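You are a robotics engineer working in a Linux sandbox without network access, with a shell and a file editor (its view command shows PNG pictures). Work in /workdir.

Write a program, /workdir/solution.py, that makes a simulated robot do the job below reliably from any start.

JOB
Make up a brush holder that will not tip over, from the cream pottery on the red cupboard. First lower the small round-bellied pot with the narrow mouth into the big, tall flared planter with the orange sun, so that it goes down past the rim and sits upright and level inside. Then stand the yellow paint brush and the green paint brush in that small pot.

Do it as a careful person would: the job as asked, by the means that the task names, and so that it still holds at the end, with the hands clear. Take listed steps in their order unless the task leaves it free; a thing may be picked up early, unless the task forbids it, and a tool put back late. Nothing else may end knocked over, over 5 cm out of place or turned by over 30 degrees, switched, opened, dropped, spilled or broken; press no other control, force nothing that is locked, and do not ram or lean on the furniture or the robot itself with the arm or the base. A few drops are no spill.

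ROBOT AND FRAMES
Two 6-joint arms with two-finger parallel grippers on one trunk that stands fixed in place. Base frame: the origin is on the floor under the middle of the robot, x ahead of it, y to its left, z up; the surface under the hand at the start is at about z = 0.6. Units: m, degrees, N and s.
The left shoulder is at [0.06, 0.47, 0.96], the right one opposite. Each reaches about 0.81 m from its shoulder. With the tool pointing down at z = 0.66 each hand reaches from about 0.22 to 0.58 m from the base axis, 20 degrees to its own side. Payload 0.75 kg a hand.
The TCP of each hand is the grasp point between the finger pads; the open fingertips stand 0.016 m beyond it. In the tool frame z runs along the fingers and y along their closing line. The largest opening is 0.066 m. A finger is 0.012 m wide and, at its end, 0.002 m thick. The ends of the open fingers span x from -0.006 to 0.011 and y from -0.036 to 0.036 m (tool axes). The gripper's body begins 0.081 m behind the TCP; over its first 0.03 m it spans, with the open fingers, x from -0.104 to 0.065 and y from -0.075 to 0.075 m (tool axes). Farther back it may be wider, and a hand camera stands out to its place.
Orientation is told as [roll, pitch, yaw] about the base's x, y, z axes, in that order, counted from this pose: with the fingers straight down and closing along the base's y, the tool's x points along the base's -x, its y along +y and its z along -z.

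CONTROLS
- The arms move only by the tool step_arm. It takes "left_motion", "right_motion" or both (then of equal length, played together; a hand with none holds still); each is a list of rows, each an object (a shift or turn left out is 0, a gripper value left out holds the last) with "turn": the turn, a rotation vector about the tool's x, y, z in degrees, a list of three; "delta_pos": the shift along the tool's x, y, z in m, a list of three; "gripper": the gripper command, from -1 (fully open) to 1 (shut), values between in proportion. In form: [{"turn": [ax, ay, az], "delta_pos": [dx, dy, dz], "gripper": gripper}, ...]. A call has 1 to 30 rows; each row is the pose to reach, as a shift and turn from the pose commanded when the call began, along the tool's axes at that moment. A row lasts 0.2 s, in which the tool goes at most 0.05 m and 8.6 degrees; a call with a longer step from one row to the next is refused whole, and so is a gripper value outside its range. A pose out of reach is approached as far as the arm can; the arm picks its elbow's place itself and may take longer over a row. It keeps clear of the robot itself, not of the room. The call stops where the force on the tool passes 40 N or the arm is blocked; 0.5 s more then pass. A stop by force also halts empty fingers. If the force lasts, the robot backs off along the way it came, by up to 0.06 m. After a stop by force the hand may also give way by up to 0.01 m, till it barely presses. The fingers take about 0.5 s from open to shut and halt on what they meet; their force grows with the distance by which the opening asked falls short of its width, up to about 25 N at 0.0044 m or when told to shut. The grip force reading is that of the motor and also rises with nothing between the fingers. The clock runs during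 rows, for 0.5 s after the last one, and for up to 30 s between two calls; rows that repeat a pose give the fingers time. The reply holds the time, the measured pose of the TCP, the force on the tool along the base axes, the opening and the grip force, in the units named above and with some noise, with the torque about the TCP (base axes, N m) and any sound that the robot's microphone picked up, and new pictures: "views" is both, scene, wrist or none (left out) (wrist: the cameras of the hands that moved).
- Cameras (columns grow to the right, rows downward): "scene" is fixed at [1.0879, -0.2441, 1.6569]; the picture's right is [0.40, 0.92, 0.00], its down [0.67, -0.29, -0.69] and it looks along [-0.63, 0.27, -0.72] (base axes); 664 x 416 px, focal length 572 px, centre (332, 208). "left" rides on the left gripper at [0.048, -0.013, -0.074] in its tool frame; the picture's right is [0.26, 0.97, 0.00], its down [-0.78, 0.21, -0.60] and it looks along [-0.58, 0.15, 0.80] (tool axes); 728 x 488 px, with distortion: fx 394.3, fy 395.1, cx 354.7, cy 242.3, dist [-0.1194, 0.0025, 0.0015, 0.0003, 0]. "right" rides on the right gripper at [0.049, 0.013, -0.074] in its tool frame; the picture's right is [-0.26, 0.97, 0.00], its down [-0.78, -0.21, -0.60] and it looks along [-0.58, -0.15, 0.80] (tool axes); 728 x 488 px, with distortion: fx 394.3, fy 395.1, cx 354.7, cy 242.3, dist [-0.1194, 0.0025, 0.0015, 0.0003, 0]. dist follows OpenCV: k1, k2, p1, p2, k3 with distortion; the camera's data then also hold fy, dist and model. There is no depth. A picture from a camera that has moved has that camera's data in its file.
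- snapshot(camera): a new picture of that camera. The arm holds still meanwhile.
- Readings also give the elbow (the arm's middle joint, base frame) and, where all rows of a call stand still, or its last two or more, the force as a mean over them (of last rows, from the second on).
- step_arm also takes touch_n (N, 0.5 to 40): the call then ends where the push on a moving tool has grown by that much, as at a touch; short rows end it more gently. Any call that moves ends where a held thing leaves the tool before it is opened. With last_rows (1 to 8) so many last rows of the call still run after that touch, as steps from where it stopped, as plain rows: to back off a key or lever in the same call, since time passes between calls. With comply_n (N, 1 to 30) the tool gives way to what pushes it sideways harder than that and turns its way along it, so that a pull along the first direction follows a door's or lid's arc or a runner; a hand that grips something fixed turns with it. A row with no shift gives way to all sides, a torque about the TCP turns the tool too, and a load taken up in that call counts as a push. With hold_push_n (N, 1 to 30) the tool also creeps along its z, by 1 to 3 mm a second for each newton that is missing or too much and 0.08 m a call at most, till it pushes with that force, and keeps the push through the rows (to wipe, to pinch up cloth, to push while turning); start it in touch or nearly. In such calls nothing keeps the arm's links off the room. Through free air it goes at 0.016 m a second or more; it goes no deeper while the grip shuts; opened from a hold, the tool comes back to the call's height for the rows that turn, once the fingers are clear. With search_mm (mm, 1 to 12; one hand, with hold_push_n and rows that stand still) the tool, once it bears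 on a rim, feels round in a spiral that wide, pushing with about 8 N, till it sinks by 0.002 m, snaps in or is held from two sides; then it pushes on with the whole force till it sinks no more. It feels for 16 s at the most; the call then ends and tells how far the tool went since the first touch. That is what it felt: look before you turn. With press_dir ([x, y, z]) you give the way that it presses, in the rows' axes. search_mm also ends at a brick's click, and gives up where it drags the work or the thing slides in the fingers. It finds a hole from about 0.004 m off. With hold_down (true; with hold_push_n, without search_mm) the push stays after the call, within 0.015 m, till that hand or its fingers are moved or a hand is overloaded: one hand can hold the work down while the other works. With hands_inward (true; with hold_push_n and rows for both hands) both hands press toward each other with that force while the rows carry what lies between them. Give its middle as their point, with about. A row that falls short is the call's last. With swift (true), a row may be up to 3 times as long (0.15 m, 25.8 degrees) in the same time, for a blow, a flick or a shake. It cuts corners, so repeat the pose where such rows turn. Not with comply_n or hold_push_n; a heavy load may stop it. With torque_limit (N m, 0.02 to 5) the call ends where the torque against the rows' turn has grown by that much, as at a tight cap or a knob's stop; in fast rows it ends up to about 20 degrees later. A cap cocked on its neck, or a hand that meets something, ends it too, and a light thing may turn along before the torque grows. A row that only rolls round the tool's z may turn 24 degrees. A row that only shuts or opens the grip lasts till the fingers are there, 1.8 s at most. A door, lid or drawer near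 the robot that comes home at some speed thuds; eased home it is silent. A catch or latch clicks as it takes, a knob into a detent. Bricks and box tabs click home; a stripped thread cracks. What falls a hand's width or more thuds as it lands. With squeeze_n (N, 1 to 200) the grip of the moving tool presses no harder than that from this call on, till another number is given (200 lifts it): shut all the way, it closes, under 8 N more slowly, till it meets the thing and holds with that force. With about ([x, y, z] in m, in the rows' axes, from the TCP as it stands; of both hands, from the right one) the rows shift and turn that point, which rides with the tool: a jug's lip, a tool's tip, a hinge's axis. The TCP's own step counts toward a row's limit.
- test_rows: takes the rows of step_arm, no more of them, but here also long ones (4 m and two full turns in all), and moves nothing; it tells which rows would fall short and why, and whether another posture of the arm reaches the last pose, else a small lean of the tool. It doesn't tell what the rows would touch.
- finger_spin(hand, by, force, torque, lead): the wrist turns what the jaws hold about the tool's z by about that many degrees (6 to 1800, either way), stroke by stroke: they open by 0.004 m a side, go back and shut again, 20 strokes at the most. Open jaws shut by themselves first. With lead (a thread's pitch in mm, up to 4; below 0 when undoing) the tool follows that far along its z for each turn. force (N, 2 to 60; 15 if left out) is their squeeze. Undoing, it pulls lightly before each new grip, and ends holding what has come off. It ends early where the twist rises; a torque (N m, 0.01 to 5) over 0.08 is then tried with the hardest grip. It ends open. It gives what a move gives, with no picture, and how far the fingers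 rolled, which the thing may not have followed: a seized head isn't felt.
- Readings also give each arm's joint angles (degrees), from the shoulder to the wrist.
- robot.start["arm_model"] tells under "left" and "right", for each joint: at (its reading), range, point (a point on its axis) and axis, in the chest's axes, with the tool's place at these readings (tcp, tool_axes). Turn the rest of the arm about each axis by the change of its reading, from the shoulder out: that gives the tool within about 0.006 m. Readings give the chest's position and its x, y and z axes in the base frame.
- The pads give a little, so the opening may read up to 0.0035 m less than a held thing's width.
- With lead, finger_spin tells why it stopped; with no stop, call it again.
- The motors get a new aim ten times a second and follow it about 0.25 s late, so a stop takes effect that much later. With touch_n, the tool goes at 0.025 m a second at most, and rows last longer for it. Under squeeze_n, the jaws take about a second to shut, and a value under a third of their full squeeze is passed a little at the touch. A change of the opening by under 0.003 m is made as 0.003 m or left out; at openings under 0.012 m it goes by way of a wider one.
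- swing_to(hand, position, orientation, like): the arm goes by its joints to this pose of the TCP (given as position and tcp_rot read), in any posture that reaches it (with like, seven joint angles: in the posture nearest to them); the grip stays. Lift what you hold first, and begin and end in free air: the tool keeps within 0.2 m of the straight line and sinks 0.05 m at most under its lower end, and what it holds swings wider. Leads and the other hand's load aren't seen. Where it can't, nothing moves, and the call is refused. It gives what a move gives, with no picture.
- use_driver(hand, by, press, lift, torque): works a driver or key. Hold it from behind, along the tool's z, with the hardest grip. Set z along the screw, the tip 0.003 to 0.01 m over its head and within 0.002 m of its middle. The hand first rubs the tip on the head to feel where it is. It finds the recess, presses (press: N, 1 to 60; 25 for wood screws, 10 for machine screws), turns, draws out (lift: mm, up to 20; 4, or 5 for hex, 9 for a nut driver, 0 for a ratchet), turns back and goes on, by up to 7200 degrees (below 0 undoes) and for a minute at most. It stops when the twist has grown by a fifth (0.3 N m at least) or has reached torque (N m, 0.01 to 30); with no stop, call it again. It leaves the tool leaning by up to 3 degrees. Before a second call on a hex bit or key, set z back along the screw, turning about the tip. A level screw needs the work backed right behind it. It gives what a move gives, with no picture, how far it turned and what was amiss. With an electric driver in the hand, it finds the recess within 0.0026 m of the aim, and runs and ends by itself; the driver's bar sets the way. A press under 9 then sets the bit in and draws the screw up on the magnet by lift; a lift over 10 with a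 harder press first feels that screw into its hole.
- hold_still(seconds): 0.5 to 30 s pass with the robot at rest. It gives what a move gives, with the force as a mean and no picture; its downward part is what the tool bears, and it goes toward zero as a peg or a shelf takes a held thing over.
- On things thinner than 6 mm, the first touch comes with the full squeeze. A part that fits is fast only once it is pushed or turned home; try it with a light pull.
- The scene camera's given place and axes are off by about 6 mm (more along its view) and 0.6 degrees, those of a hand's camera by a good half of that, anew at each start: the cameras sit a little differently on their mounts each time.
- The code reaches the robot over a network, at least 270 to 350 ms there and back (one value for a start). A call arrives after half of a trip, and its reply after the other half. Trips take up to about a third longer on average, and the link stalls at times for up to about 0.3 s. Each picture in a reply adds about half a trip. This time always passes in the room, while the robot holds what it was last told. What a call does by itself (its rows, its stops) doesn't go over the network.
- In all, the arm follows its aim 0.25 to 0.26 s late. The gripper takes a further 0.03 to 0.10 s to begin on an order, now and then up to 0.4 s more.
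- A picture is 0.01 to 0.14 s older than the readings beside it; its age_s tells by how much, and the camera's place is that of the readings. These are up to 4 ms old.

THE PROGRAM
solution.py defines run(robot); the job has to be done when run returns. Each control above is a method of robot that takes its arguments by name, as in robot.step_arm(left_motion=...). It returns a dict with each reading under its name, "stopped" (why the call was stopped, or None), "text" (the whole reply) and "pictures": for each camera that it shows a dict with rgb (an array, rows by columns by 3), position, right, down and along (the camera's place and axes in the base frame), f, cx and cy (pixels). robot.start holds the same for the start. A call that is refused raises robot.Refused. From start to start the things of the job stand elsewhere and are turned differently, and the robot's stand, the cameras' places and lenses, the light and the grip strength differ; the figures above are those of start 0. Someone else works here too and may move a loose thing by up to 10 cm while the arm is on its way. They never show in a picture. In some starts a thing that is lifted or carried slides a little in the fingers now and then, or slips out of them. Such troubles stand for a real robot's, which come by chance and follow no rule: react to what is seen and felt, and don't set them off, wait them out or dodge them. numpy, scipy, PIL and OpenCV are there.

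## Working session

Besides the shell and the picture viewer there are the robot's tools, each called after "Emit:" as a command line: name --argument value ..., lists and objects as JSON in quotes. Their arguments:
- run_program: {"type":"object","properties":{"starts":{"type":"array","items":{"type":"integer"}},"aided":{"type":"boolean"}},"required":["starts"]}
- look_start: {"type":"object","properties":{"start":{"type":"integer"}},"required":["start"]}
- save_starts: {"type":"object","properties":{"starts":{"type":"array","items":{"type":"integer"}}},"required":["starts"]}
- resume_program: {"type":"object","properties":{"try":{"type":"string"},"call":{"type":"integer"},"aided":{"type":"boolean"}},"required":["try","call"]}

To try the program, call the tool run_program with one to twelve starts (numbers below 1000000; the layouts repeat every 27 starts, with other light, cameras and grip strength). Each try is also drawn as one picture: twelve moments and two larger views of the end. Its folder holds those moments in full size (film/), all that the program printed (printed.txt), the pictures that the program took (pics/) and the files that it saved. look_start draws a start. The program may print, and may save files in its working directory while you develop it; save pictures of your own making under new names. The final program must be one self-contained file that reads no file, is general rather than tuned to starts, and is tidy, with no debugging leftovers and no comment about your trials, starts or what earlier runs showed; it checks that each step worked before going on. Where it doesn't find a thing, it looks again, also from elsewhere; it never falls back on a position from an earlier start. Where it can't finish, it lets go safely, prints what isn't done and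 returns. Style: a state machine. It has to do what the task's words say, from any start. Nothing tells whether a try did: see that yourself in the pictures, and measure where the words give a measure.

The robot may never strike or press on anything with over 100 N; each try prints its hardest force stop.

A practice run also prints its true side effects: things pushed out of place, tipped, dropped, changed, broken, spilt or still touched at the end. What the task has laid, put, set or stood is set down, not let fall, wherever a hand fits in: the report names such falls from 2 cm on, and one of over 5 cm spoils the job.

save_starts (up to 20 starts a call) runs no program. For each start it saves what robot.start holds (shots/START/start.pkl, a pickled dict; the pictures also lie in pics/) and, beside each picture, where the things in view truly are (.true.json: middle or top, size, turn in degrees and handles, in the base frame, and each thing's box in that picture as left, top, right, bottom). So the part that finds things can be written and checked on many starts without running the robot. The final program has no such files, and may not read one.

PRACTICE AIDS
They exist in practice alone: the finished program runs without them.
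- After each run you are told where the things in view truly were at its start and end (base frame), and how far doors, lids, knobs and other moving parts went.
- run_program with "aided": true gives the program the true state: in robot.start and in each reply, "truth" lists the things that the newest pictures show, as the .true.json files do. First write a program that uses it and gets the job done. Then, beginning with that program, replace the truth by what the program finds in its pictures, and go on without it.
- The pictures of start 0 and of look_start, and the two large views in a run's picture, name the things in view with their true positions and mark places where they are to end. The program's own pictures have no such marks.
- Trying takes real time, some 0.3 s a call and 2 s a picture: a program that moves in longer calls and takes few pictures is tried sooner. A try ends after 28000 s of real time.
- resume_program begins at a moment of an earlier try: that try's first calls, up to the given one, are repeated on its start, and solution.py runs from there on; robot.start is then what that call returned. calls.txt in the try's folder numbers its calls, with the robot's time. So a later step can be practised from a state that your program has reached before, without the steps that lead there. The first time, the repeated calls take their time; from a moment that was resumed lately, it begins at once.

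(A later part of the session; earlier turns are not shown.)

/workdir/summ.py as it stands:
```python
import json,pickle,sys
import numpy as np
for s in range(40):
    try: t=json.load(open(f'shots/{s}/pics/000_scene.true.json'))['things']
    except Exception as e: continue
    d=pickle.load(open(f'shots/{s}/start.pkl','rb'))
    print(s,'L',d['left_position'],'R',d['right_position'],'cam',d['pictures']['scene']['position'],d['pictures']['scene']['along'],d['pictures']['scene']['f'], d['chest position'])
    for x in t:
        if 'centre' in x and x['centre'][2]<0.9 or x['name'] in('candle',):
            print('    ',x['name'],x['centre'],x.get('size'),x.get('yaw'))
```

View /workdir/m0.png

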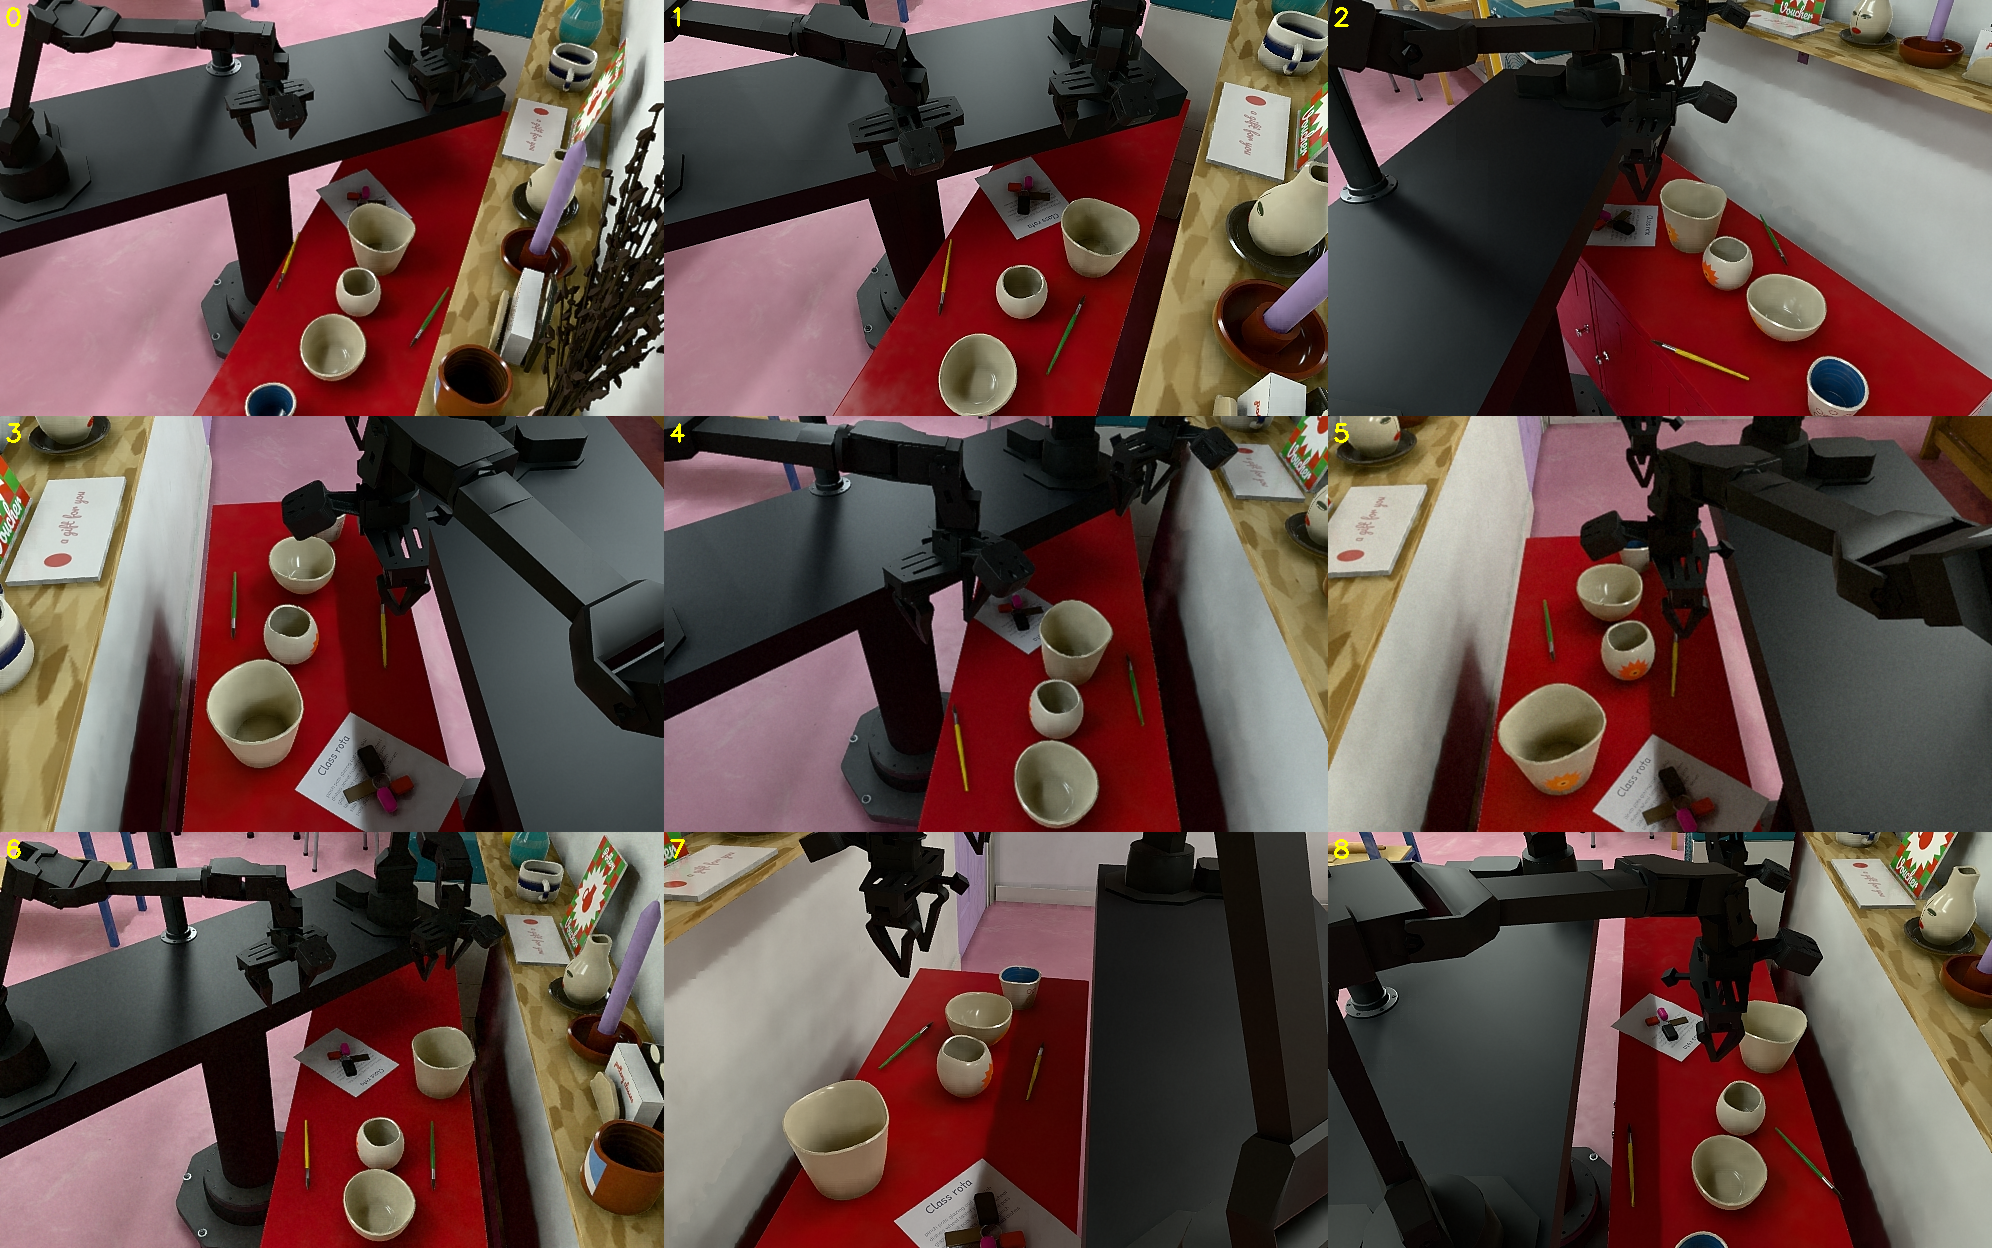

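View /workdir/m1.png

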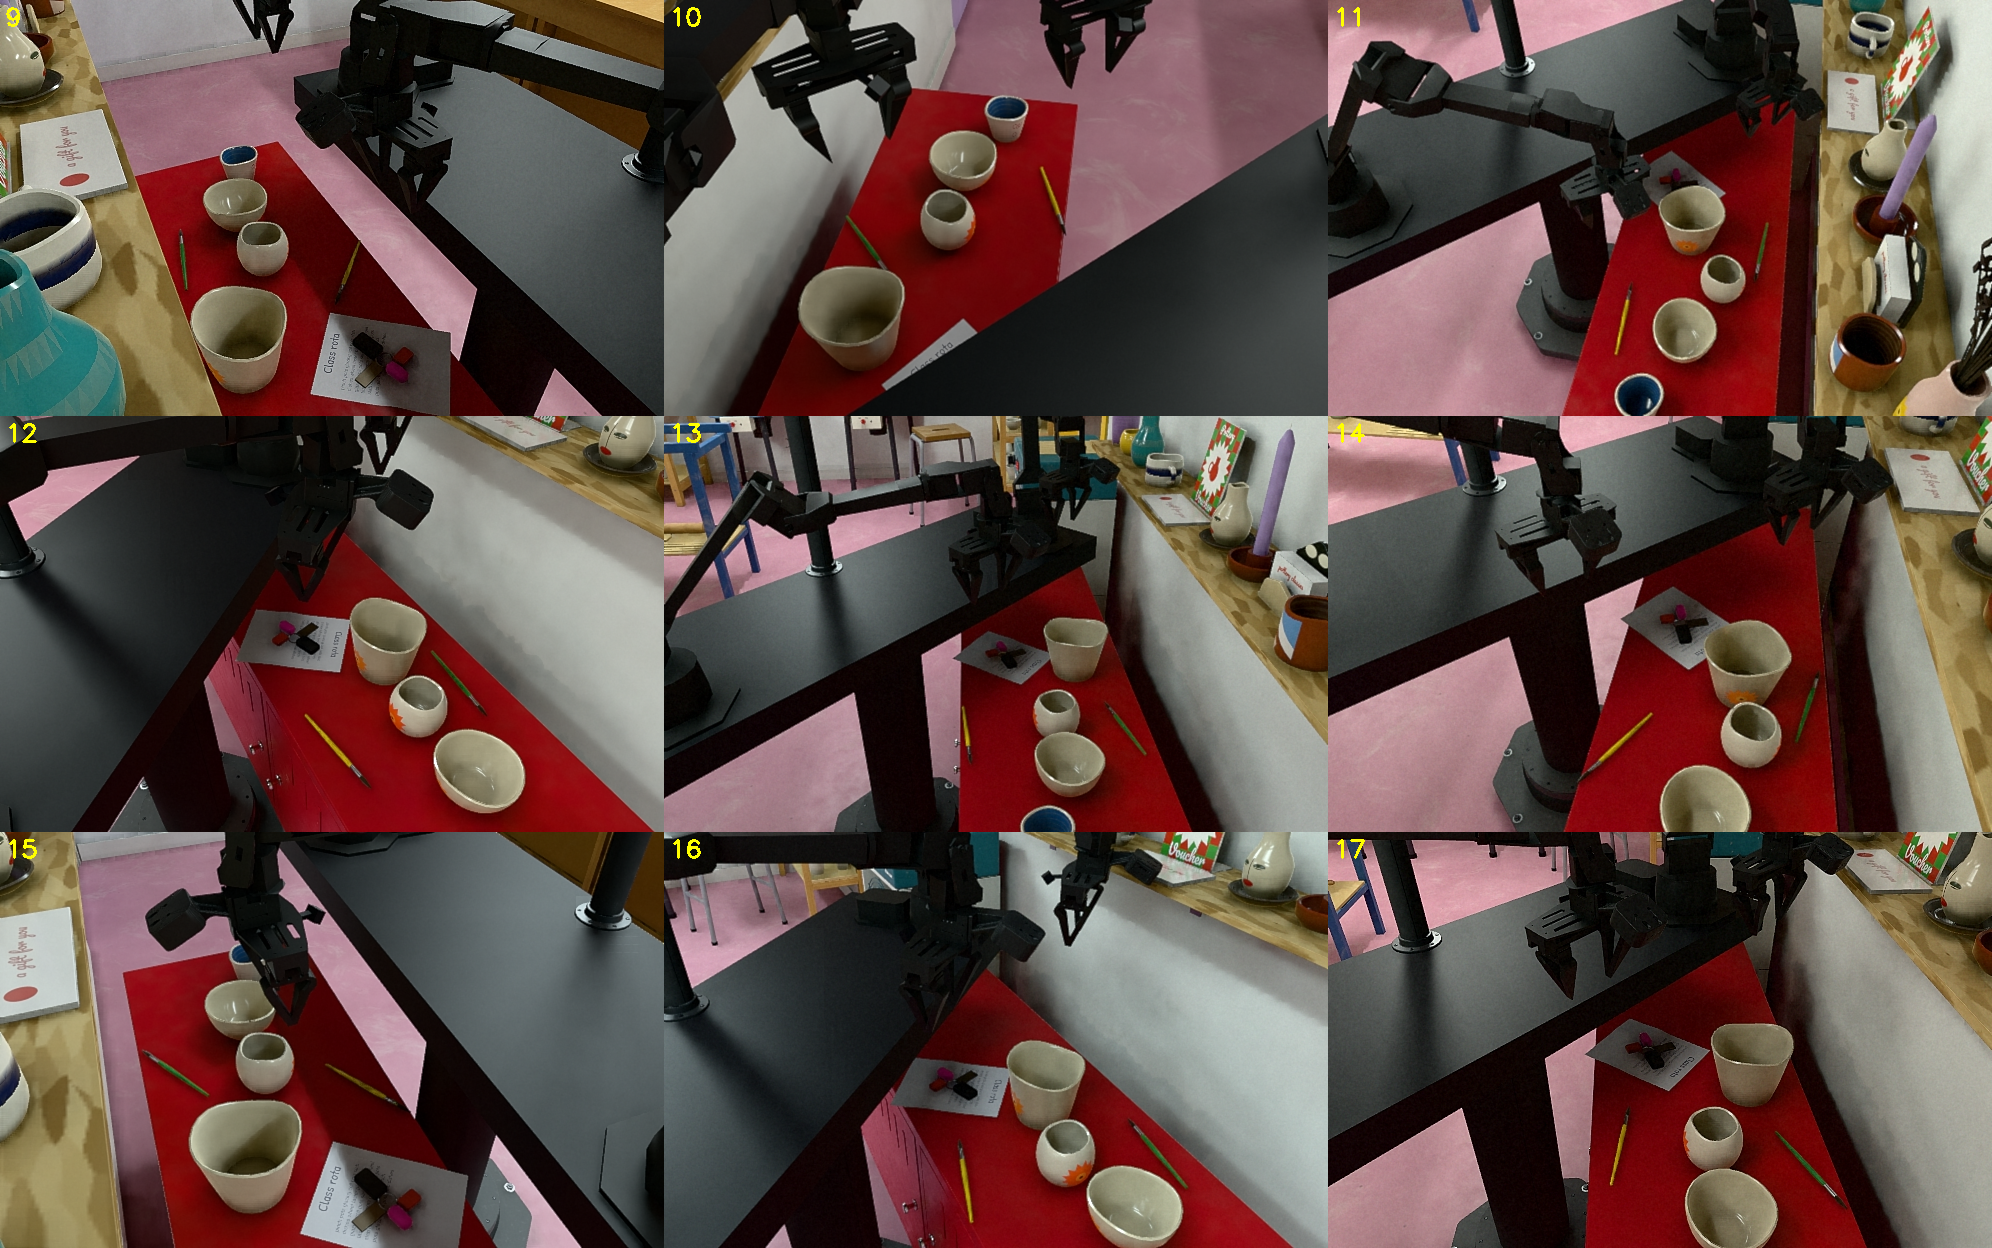

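View /workdir/mr.png

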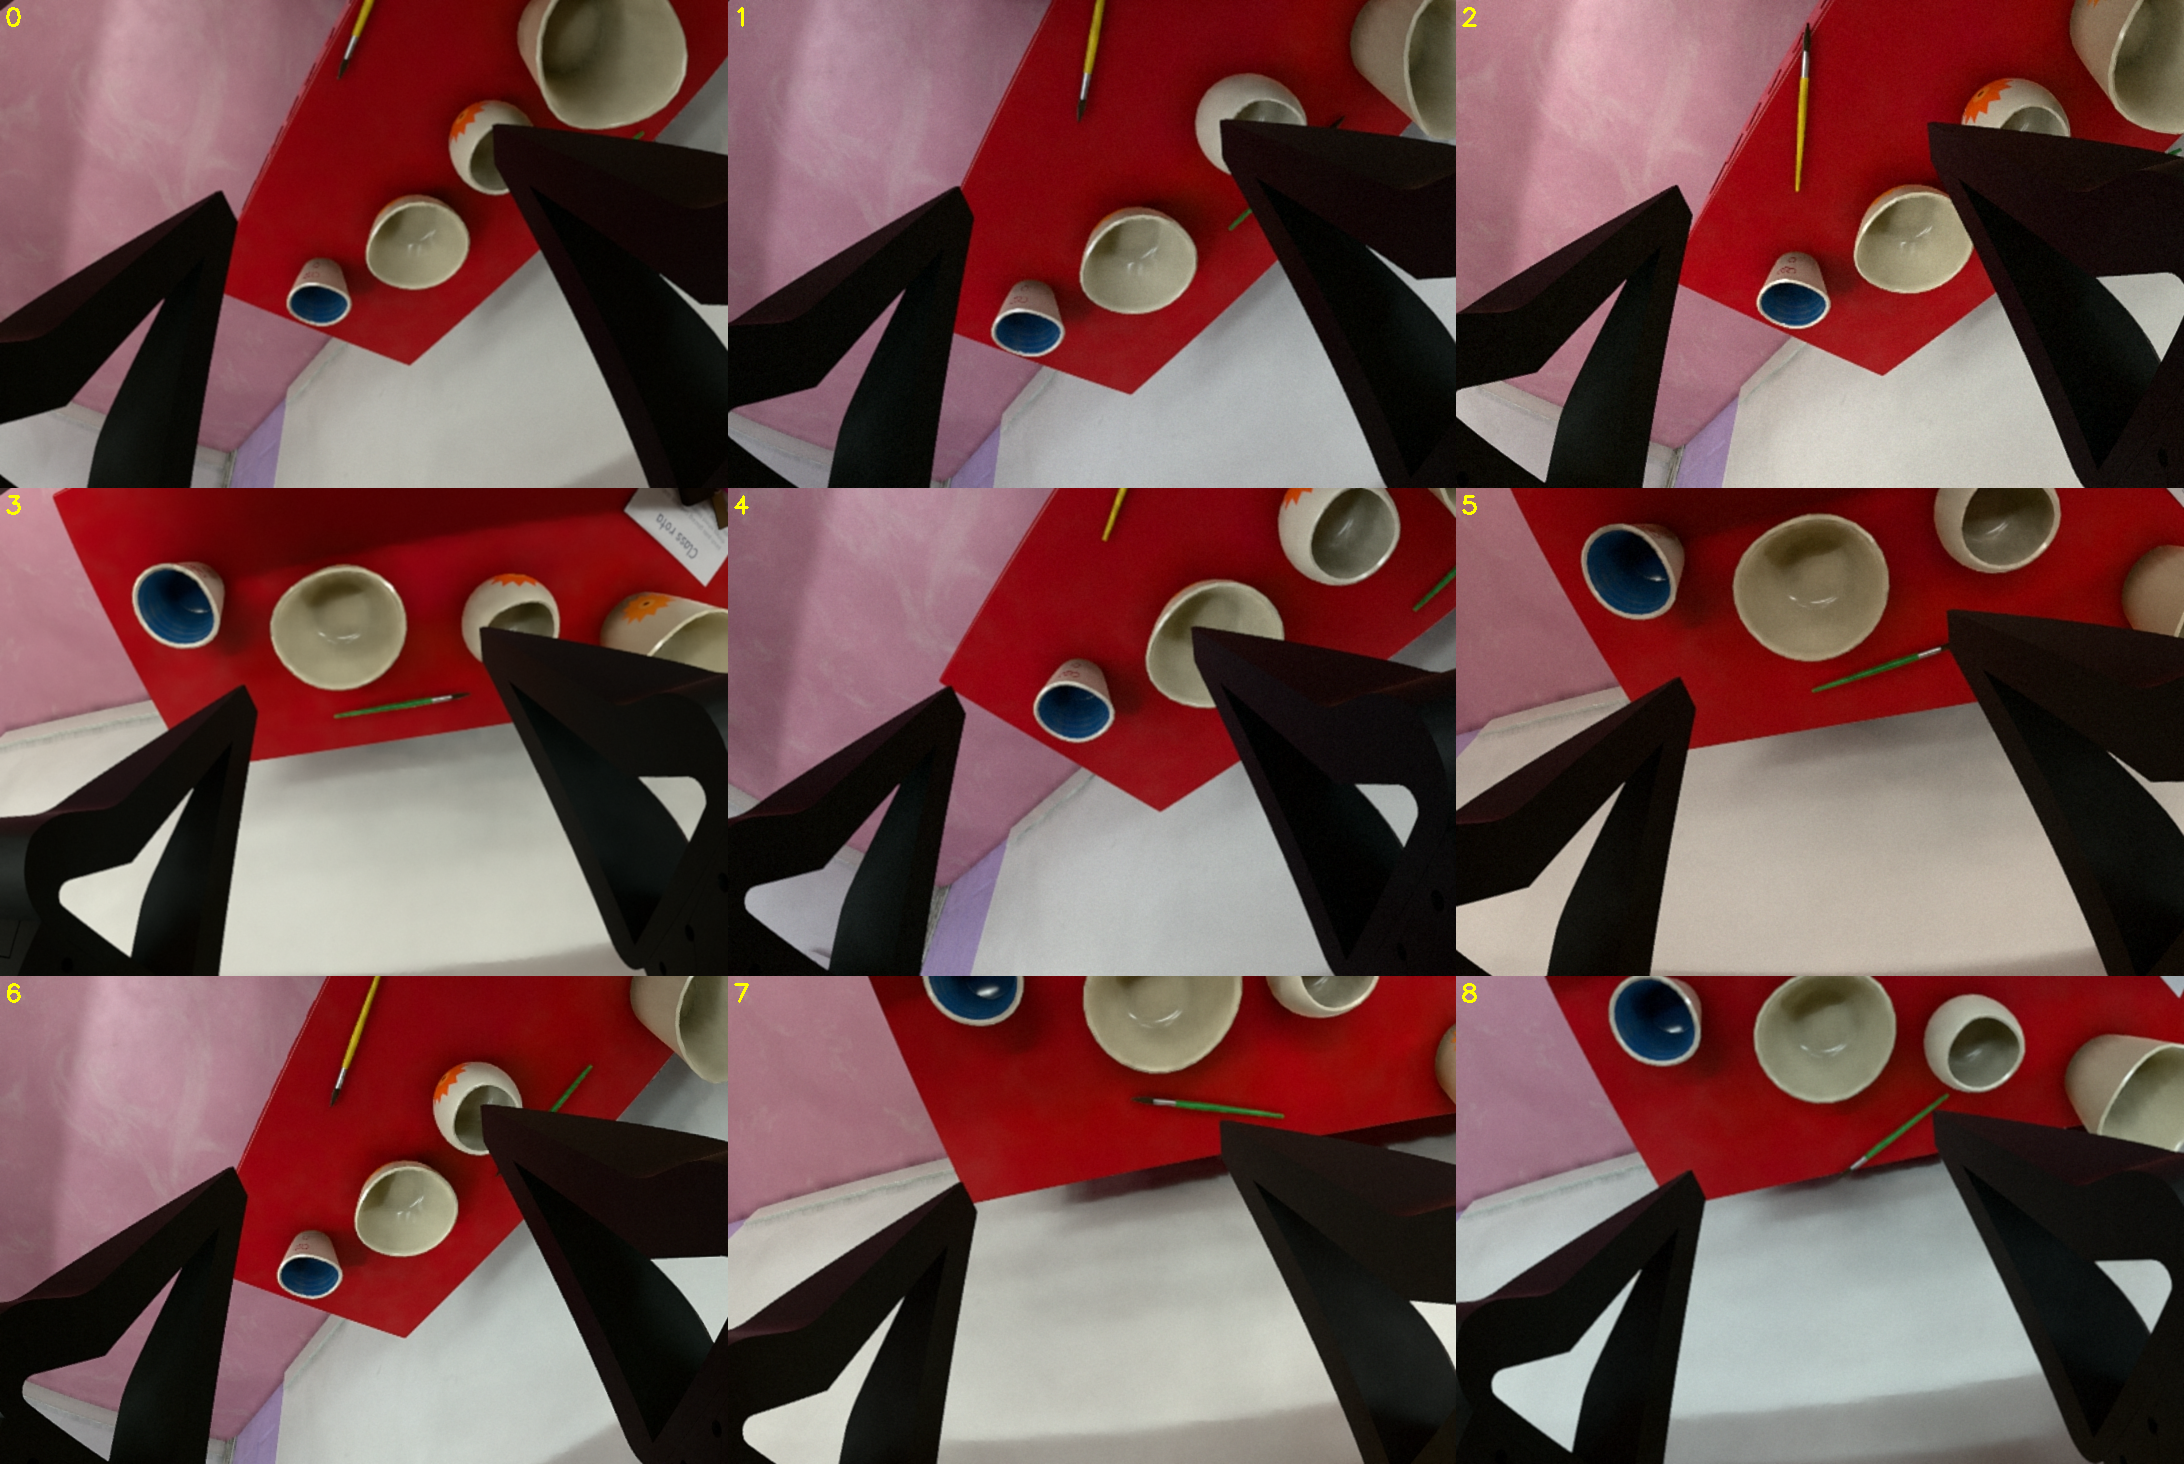

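```bash
cd /workdir; cat > topview.py <<'E'
import pickle,sys,cv2,numpy as np,json
def top(s,z):
    d=pickle.load(open(f'shots/{s}/start.pkl','rb'));p=d['pictures']['scene']
    T={x['name']:x for x in json.load(open(f'shots/{s}/pics/000_scene.true.json'))['things']}
    xs=np.arange(-0.2,0.9,0.002);ys=np.arange(-0.7,0.7,0.002)
    Y,X=np.meshgrid(ys[::-1],xs[::-1])
    P=np.stack([X,Y,np.full_like(X,z)],-1)-p['position']
    w=P@p['along'];u=P@p['right']/w*p['f']+p['cx'];v=P@p['down']/w*p['f']+p['cy']
    im=cv2.remap(p['rgb'][:,:,::-1],u.astype('f4'),v.astype('f4'),cv2.INTER_LINEAR)
    for x in np.arange(-0.2,0.9,0.1):
        r=int((0.898-x)/0.002);cv2.line(im,(0,r),(699,r),(0,255,255),1);cv2.putText(im,'%.1f'%x,(0,r),0,0.4,(255,255,255))
    for y in np.arange(-0.6,0.7,0.1):
        c=int((0.698-y)/0.002);cv2.line(im,(c,0),(c,549),(0,255,255),1);cv2.putText(im,'%.1f'%y,(c,12),0,0.4,(255,255,255))
    cv2.putText(im,f'{s} z={z}',(30,45),0,0.8,(0,255,0),2)
    return im
cv2.imwrite('t.png',np.vstack([np.hstack([top(7,0.6),top(8,0.6),top(11,0.6)]),np.hstack([top(3,1.021),top(11,1.021),top(11,0.833)])]))
E
python3 topview.py
```

```text
(no output)
```

View /workdir/t.png

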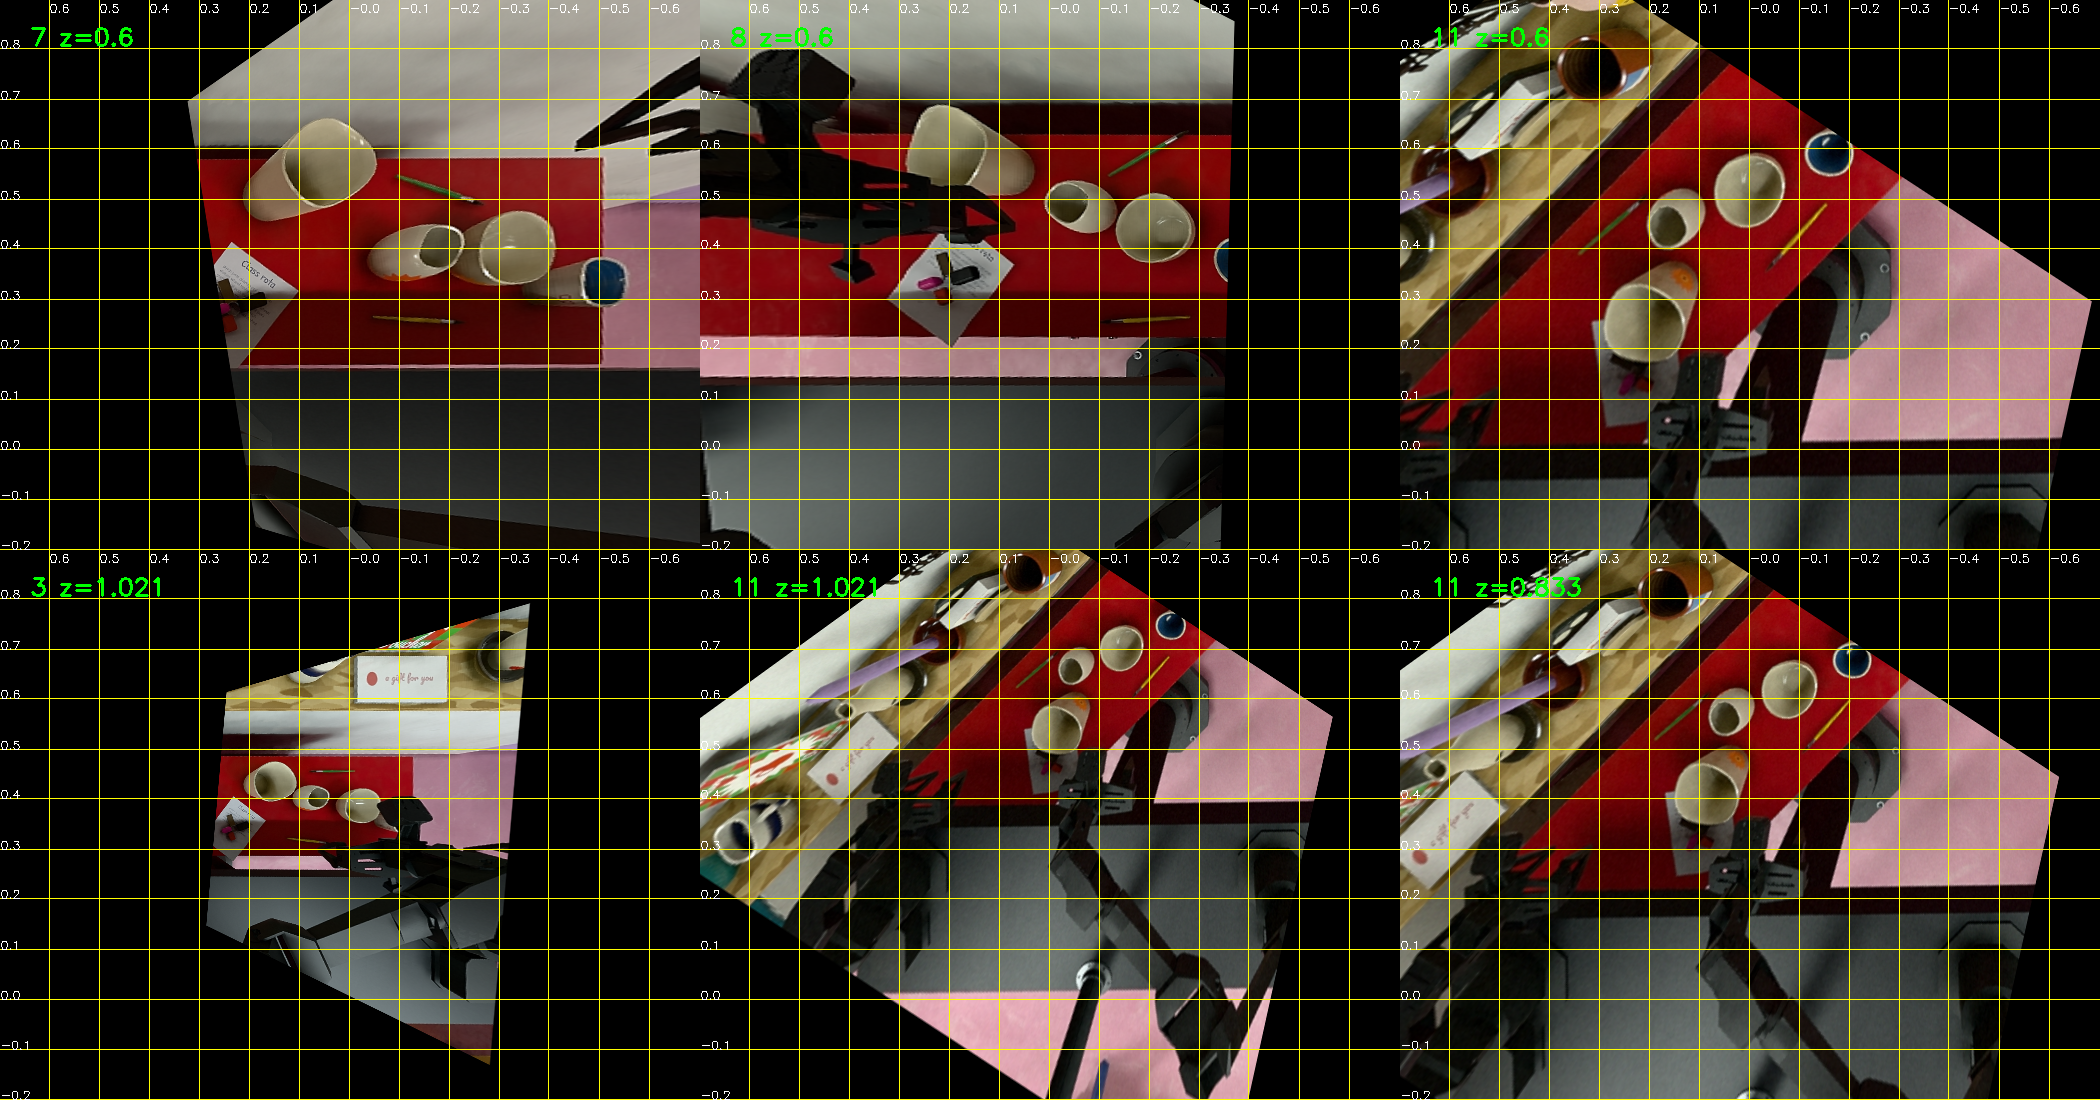

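```bash
mkdir -p /workdir/src && cd /workdir
cat > src/kin.py <<'E'
import numpy as np
from scipy.spatial.transform import Rotation

UP = np.array([0.0, 0.0, 1.0])
DOWN_POSE = np.diag([-1.0, 1.0, -1.0])


def unit(v):
    v = np.asarray(v, float)
    return v / (np.linalg.norm(v, axis=-1, keepdims=True) + 1e-12)


def rot(vec):
    return Rotation.from_rotvec(vec).as_matrix()


def rotvec(R):
    return Rotation.from_matrix(R).as_rotvec()


def axis_rot(axis, angle):
    """Rotation matrices about a coordinate axis for an array of angles."""
    angle = np.asarray(angle, float)
    c, s = np.cos(angle), np.sin(angle)
    i, j = (axis + 1) % 3, (axis + 2) % 3
    R = np.zeros(angle.shape + (3, 3))
    R[..., axis, axis] = 1
    R[..., i, i], R[..., j, j], R[..., i, j], R[..., j, i] = c, c, -s, s
    return R


def read_rot(rpy):
    return Rotation.from_euler("xyz", rpy, degrees=True).as_matrix() @ DOWN_POSE


SHOULDER = {"left": np.array([0.06, 0.47, 0.96]), "right": np.array([0.06, -0.47, 0.96])}
UPPER, UPPER_BEND, FORE, HAND = 0.30585, np.radians(11.227), 0.30, 0.1998
FLANGE = np.array([[0.0, 0, 1], [0, 1, 0], [-1, 0, 0]])
Q_LO = np.radians([-175, -104, -88, -175, -105, -175])
Q_HI = np.radians([175, 70, 88, 175, 126, 175])


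def read_joints(hand, angles):
    s = -1 if hand == "left" else 1
    a = angles
    return np.radians([s * a[0], a[1], a[3] - 90, s * a[4], a[5], s * a[6]])


def forward(hand, q):
    """Elbow, wrist, TCP and tool axes for joint vectors (any leading shape)."""
    q = np.asarray(q, float)
    Rz = axis_rot(2, q[..., 0])
    elbow = SHOULDER[hand] + UPPER * (Rz @ axis_rot(1, q[..., 1] + UPPER_BEND))[..., 2]
    Rf = Rz @ axis_rot(1, q[..., 1] + q[..., 2])
    wrist = elbow + FORE * Rf[..., 0]
    R = Rf @ axis_rot(0, q[..., 3]) @ axis_rot(1, q[..., 4]) @ axis_rot(0, q[..., 5]) @ FLANGE
    return elbow, wrist, wrist + HAND * R[..., 2], R


def inverse(hand, p, R, flip=False):
    """Elbow-up joint vectors for tool poses; NaN where the pose is out of reach."""
    w = p - HAND * R[..., 2] - SHOULDER[hand]
    q0 = np.arctan2(w[..., 1], w[..., 0])
    r = np.hypot(w[..., 0], w[..., 1])
    d = np.hypot(r, w[..., 2])
    with np.errstate(invalid="ignore"):
        a = np.arccos((UPPER ** 2 + d ** 2 - FORE ** 2) / (2 * UPPER * d))
        b = np.arccos((FORE ** 2 + d ** 2 - UPPER ** 2) / (2 * FORE * d))
    rise = np.arctan2(w[..., 2], r)
    q1 = np.pi / 2 - rise - a - UPPER_BEND
    q2 = b - rise - q1
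    Rf = axis_rot(2, q0) @ axis_rot(1, q1 + q2)
    M = np.swapaxes(Rf, -1, -2) @ R @ FLANGE.T
    s = np.where(flip, -1.0, 1.0)
    q4 = s * np.arccos(np.clip(M[..., 0, 0], -1, 1))
    q3 = np.arctan2(s * M[..., 1, 0], -s * M[..., 2, 0])
    q5 = np.arctan2(s * M[..., 0, 1], s * M[..., 0, 2])
    return np.stack([q0, q1, q2, q3, q4, q5], -1)
E
cat > /tmp/t.py <<'E'
import sys;sys.path.insert(0,'/workdir/src')
from kin import *
import pickle
for s in range(4):
    d=pickle.load(open(f'/workdir/shots/{s}/start.pkl','rb'))
    for h in('left','right'):
        q=read_joints(h,d[h+'_joint angles']);e,w,p,R=forward(h,q)
        print(np.round(p-d[h+'_position'],4),np.round(np.degrees(rotvec(R@read_rot(d[h+'_tcp_rot']).T)),2),np.round(np.degrees(inverse(h,p,R)-q),3))
        c=d['pictures'][h];Rt=read_rot(d[h+'_tcp_rot'])
        print('   cam',np.round(Rt.T@(c['position']-d[h+'_position']),4),np.round(Rt.T@c['right'],3),np.round(Rt.T@c['along'],3),c['f'],c['cx'],c['cy'],c['dist'])
E
python3 /tmp/t.py
cat > src/explore1.py <<'E'

import pickle
class Rec:
    def __init__(s, robot):
        s.r = robot; s.log = [("start", {}, robot.start)]; s.last = robot.start
    def call(s, name, **kw):
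        out = getattr(s.r, name)(**kw)
        s.log.append((name, kw, out))
        if "left_position" in out: s.last = out
        return out
    def save(s):
        pickle.dump(s.log, open("log.pkl", "wb"))

def pose(d, h):
    return np.array(d[h + "_position"]), read_rot(d[h + "_tcp_rot"])

def run(robot):
    rec = Rec(robot)
    cmd = {h: (pose(robot.start, h)[0], DOWN_POSE.copy()) for h in ("left", "right")}
    def go(h, p, R, grip=None, **kw):
        p0, R0 = cmd[h]
        dp = R0.T @ (p - p0); rv = np.degrees(rotvec(R0.T @ R))
        n = int(max(np.linalg.norm(dp) / 0.03, np.linalg.norm(rv) / 6, 1)) + 1
        rows = [{"delta_pos": list(dp * min(i, n) / n), "turn": list(rv * min(i, n) / n)} for i in range(1, n + 3)]
        if grip is not None:
            for r in rows: r["gripper"] = grip
        out = rec.call("step_arm", **{h + "_motion": rows[:30]}, **kw)
        cmd[h] = (p, R)
        pm, Rm = pose(out, h)
        print(h, "t", out["clock"], "to", np.round(p, 3), "err", np.round((pm - p) * 1000, 1), np.round(np.degrees(rotvec(Rm @ R.T)), 1), out[h + "_contact_force"], out[h + "_joint angles"], out["stopped"])
        return out
    def Rr(r, p, y): return read_rot([r, p, y])
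    try:
        o = go("right", np.array([0.33, -0.25, 0.95]), Rr(0, 0, 0), views="both")
        print(o["text"])
        print(o.keys())
        pot = np.array([0.449, 0.085, 0.0])
        for yaw in (0, -45, -90, -135, -90, -45, 0, 30):
            R = Rr(0, 15, yaw)
            d = np.array([np.cos(np.radians(yaw)), np.sin(np.radians(yaw)), 0])
            go("left", pot - 0.04 * d + [0, 0, 0.82], R, views="both")
        go("left", np.array([0.33, 0.25, 0.95]), Rr(0, 0, 0), views="both")
        for yaw in (0, 45, 90, 135, 90, 45, 0, -30):
            R = Rr(0, 0, yaw)
            d = np.array([np.cos(np.radians(yaw)), np.sin(np.radians(yaw)), 0])
            go("right", pot - 0.10 * d + [0, -0.02, 0.82], R, views="both")
        o = rec.call("test_rows", right_motion=[{"delta_pos": [-0.5, 0, 0]}])
        print(o)
        o = rec.call("snapshot", camera="right")
        print({k: v for k, v in o.items() if k not in ("pictures", "truth")})
    finally:
        rec.save()
E
sed -i 's/for yaw in (0, 45, 90, 135, 90, 45, 0, -30)/for yaw in (0, 45, 90, 45, 0, -30)/; s/for yaw in (0, -45, -90, -135, -90, -45, 0, 30)/for yaw in (0, -45, -90, -120, -90, -45, 0, 30)/' src/explore1.py
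cat src/kin.py src/explore1.py > solution.py
```

```text
[-0.0001 -0.0001  0.0002] [-0.05 -0.03 -0.02] [-0.  0. -0.  0.  0. -0.]
   cam [ 0.0496 -0.0128 -0.0732] [ 0.257  0.966 -0.   ] [-0.576  0.153  0.803] 394.3 354.7 242.3 [-0.1194  0.0025  0.0015  0.0003  0.    ]
[ 0.0005 -0.0001 -0.0005] [-0.11  0.07 -0.  ] [ 0.  0. -0. -0.  0.  0.]
   cam [ 0.0488  0.0135 -0.0736] [-0.256  0.967  0.002] [-0.575 -0.154  0.804] 394.3 354.7 242.3 [-0.1194  0.0025  0.0015  0.0003  0.    ]
[ 0.0004 -0.0002 -0.0001] [-0.06  0.02 -0.1 ] [-0. -0. -0. -0.  0.  0.]
   cam [ 0.0482 -0.0139 -0.0731] [0.254 0.967 0.001] [-0.578  0.151  0.802] 394.3 354.7 242.3 [-0.1194  0.0025  0.0015  0.0003  0.    ]
[-0.0002  0.0001  0.0001] [-0.02  0.05  0.1 ] [ 0.  0. -0.  0.  0.  0.]
   cam [ 0.0491  0.0122 -0.0734] [-0.256  0.967  0.001] [-0.577 -0.154  0.802] 394.3 354.7 242.3 [-0.1194  0.0025  0.0015  0.0003  0.    ]
[-0.0002  0.0001  0.0002] [0.04 0.02 0.  ] [ 0.  0.  0.  0. -0.  0.]
   cam [ 0.0483 -0.0138 -0.0732] [0.256 0.967 0.   ] [-0.577  0.153  0.802] 394.3 354.7 242.3 [-0.1194  0.0025  0.0015  0.0003  0.    ]
[ 0.     -0.0002 -0.0004] [-0.01  0.17 -0.  ] [ 0. -0.  0.  0.  0.  0.]
   cam [ 0.0488  0.0125 -0.0733] [-0.257  0.967 -0.   ] [-0.577 -0.153  0.802] 394.3 354.7 242.3 [-0.1194  0.0025  0.0015  0.0003  0.    ]
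[-0.0005  0.0002 -0.0005] [ 0.07  0.11 -0.11] [ 0. -0.  0. -0. -0.  0.]
   cam [ 0.0448 -0.0125 -0.0692] [ 0.255  0.967 -0.   ] [-0.576  0.152  0.803] 394.3 354.7 242.3 [-0.1194  0.0025  0.0015  0.0003  0.    ]
[-0.0004  0.0003 -0.0002] [0.03 0.06 0.1 ] [ 0.  0.  0.  0. -0.  0.]
   cam [ 0.0479  0.0119 -0.0719] [-0.256  0.967  0.   ] [-0.577 -0.153  0.802] 394.3 354.7 242.3 [-0.1194  0.0025  0.0015  0.0003  0.    ]
```

Emit:
run_program --starts '[0]' --aided true

```text
start 0: the program ran to its end; ended at 48 s after 18 calls; force stops 0; side effects: none; picture: runs/003_start0/film.png
truly, at the start (base frame, m): sun pinch pot middle [0.449, 0.085, 0.641], turned -53.0 degrees; sun planter top [0.351, 0.182, 0.607], turned -136.0 degrees; paint brush middle [0.277, -0.013, 0.604], turned -36.0 degrees; paint brush middle [0.54, 0.215, 0.604], turned -57.0 degrees; envelope pack middle [0.499, 0.389, 1.024], turned -45.0 degrees; striped mug middle [0.403, 0.53, 1.051], turned -45.0 degrees; voucher stand middle [0.554, 0.451, 1.105], turned -45.0 degrees; saucer middle [0.654, 0.287, 1.03], turned -53.0 degrees; cream bud vase middle [0.654, 0.287, 1.078], turned -53.0 degrees; glazed vase middle [0.29, 0.643, 1.086], turned 88.0 degrees; sun planter middle [0.351, 0.182, 0.657], turned -136.0 degrees; candle holder middle [0.736, 0.205, 1.039], turned -45.0 degrees; candle middle [0.736, 0.205, 1.135], turned -45.0 degrees; key bunch middle [0.183, 0.234, 0.61], turned -25.0 degrees; sun bowl middle [0.555, -0.019, 0.636], turned -65.0 degrees; rota sheet middle [0.174, 0.227, 0.601], its own corners [[0.06, 0.292, 0.601], [0.08, 0.134, 0.6], [0.289, 0.161, 0.605], [0.267, 0.32, 0.6]], 100% lying open
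truly, at the end (base frame, m): sun pinch pot middle [0.449, 0.085, 0.641], turned -53.0 degrees; sun planter top [0.351, 0.182, 0.607], turned -136.0 degrees; paint brush middle [0.277, -0.013, 0.604], turned -36.0 degrees; paint brush middle [0.54, 0.215, 0.604], turned -57.0 degrees; sun planter middle [0.351, 0.182, 0.657], turned -136.0 degrees; envelope pack middle [0.499, 0.389, 1.024], turned -45.0 degrees; sun bowl middle [0.555, -0.019, 0.636], turned -65.0 degrees; striped mug middle [0.403, 0.53, 1.051], turned -45.0 degrees; key bunch middle [0.183, 0.234, 0.61], turned -25.0 degrees; voucher stand middle [0.554, 0.451, 1.105], turned -45.0 degrees; rota sheet middle [0.174, 0.227, 0.601], its own corners [[0.06, 0.292, 0.601], [0.08, 0.134, 0.6], [0.289, 0.161, 0.605], [0.267, 0.32, 0.6]], 100% lying open; saucer middle [0.654, 0.287, 1.03], turned -53.0 degrees; cream bud vase middle [0.654, 0.287, 1.078], turned -53.0 degrees; doodled cup middle [0.623, -0.169, 0.635], turned -53.0 degrees; glazed vase middle [0.29, 0.643, 1.086], turned 88.0 degrees; candle holder middle [0.736, 0.205, 1.039], turned -45.0 degrees
ees; no clear posture reaches the last pose from here)', 'truth': [{'name': 'sun pinch pot', 'centre': [0.449, 0.085, 0.641], 'size': [0.096, 0.091, 0.082], 'yaw': -53.0, 'tilt': 0, 'foot_top_z': [0.6, 0.682]}, {'name': 'sun planter', 'top': [0.351, 0.182, 0.607], 'size': [0.069, 0.069], 'yaw': -136.0}, {'name': 'paint brush', 'centre': [0.277, -0.013, 0.604], 'size': [0.18, 0.008, 0.008], 'yaw': -36.0, 'tilt': 0, 'foot_top_z': [0.6, 0.608]}, {'name': 'paint brush', 'centre': [0.54, 0.215, 0.604], 'size': [0.18, 0.008, 0.008], 'yaw': -57.0, 'tilt': 0, 'foot_top_z': [0.6, 0.608]}, {'name': 'sun planter', 'centre': [0.351, 0.182, 0.657], 'size':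 [0.144, 0.137, 0.113], 'yaw': -136.0, 'tilt': 0, 'foot_top_z': [0.6, 0.713]}, {'name': 'envelope pack', 'centre': [0.499, 0.389, 1.024], 'size': [0.17, 0.088, 0.007], 'yaw': -45.0, 'tilt': 0, 'foot_top_z': [1.021, 1.028]}, {'name': 'sun bowl', 'centre': [0.555, -0.019, 0.636], 'size': [0.132, 0.126, 0.071], 'yaw': -65.0, 'tilt': 0, 'foot_top_z': [0.6, 0.671]}, {'name': 'striped mug', 'centre': [0.403, 0.53, 1.051], 'size': [0.11, 0.074, 0.06], 'yaw': -45.0, 'tilt': 0, 'foot_top_z': [1.021, 1.081]}, {'name': 'key bunch', 'centre': [0.183, 0.234, 0.61], 'size': [0.11, 0.1, 0.02], 'yaw': -25.0, 'tilt': 0, 'foot_top_z': [0.6, 0.62]}, {'name': 'voucher stand', 'centre': [0.554, 0.451, 1.105], 'size': [0.125, 0.054, 0.169], 'yaw': -45.0, 'tilt': 0, 'foot_top_z': [1.021, 1.19]}, {'name': 'rota sheet', 'centre': [0.174, 0.227, 0.601], 'corners': [[0.267, 0.32, 0.6], [0.06, 0.292, 0.601], [0.08, 0.134, 0.6], [0.289, 0.161, 0.605]], 'top_z': 0.605, 'own_corners': [[0.06, 0.292, 0.601], [0.08, 0.134, 0.6], [0.289, 0.161, 0.605], [0.267, 0.32, 0.6]], 'lies_open': 1.0}, {'name': 'saucer', 'centre': [0.654, 0.287, 1.03], 'size': [0.1, 0.095, 0.018], 'yaw': -53.0, 'tilt': 0, 'foot_top_z': [1.021, 1.039]}, {'name': 'cream bud vase', 'centre': [0.654, 0.287, 1.078], 'size': [0.066, 0.066, 0.1], 'yaw': -53.0, 'tilt': 0, 'foot_top_z': [1.028, 1.128]}, {'name': 'doodled cup', 'centre': [0.623, -0.169, 0.635], 'size': [0.088, 0.084, 0.069], 'yaw': -53.0, 'tilt': 0, 'foot_top_z': [0.6, 0.669]}, {'name': 'glazed vase', 'centre': [0.29, 0.643, 1.086], 'size': [0.08, 0.08, 0.13], 'yaw': 88.0, 'tilt': 0, 'foot_top_z': [1.021, 1.151]}, {'name': 'candle holder', 'centre': [0.736, 0.205, 1.039], 'size': [0.094, 0.089, 0.036], 'yaw': -45.0, 'tilt': 0, 'foot_top_z': [1.021, 1.057]}], 'pictures': {}}
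{'stopped': None, 'text': 'taken', 'taken': ''}
```

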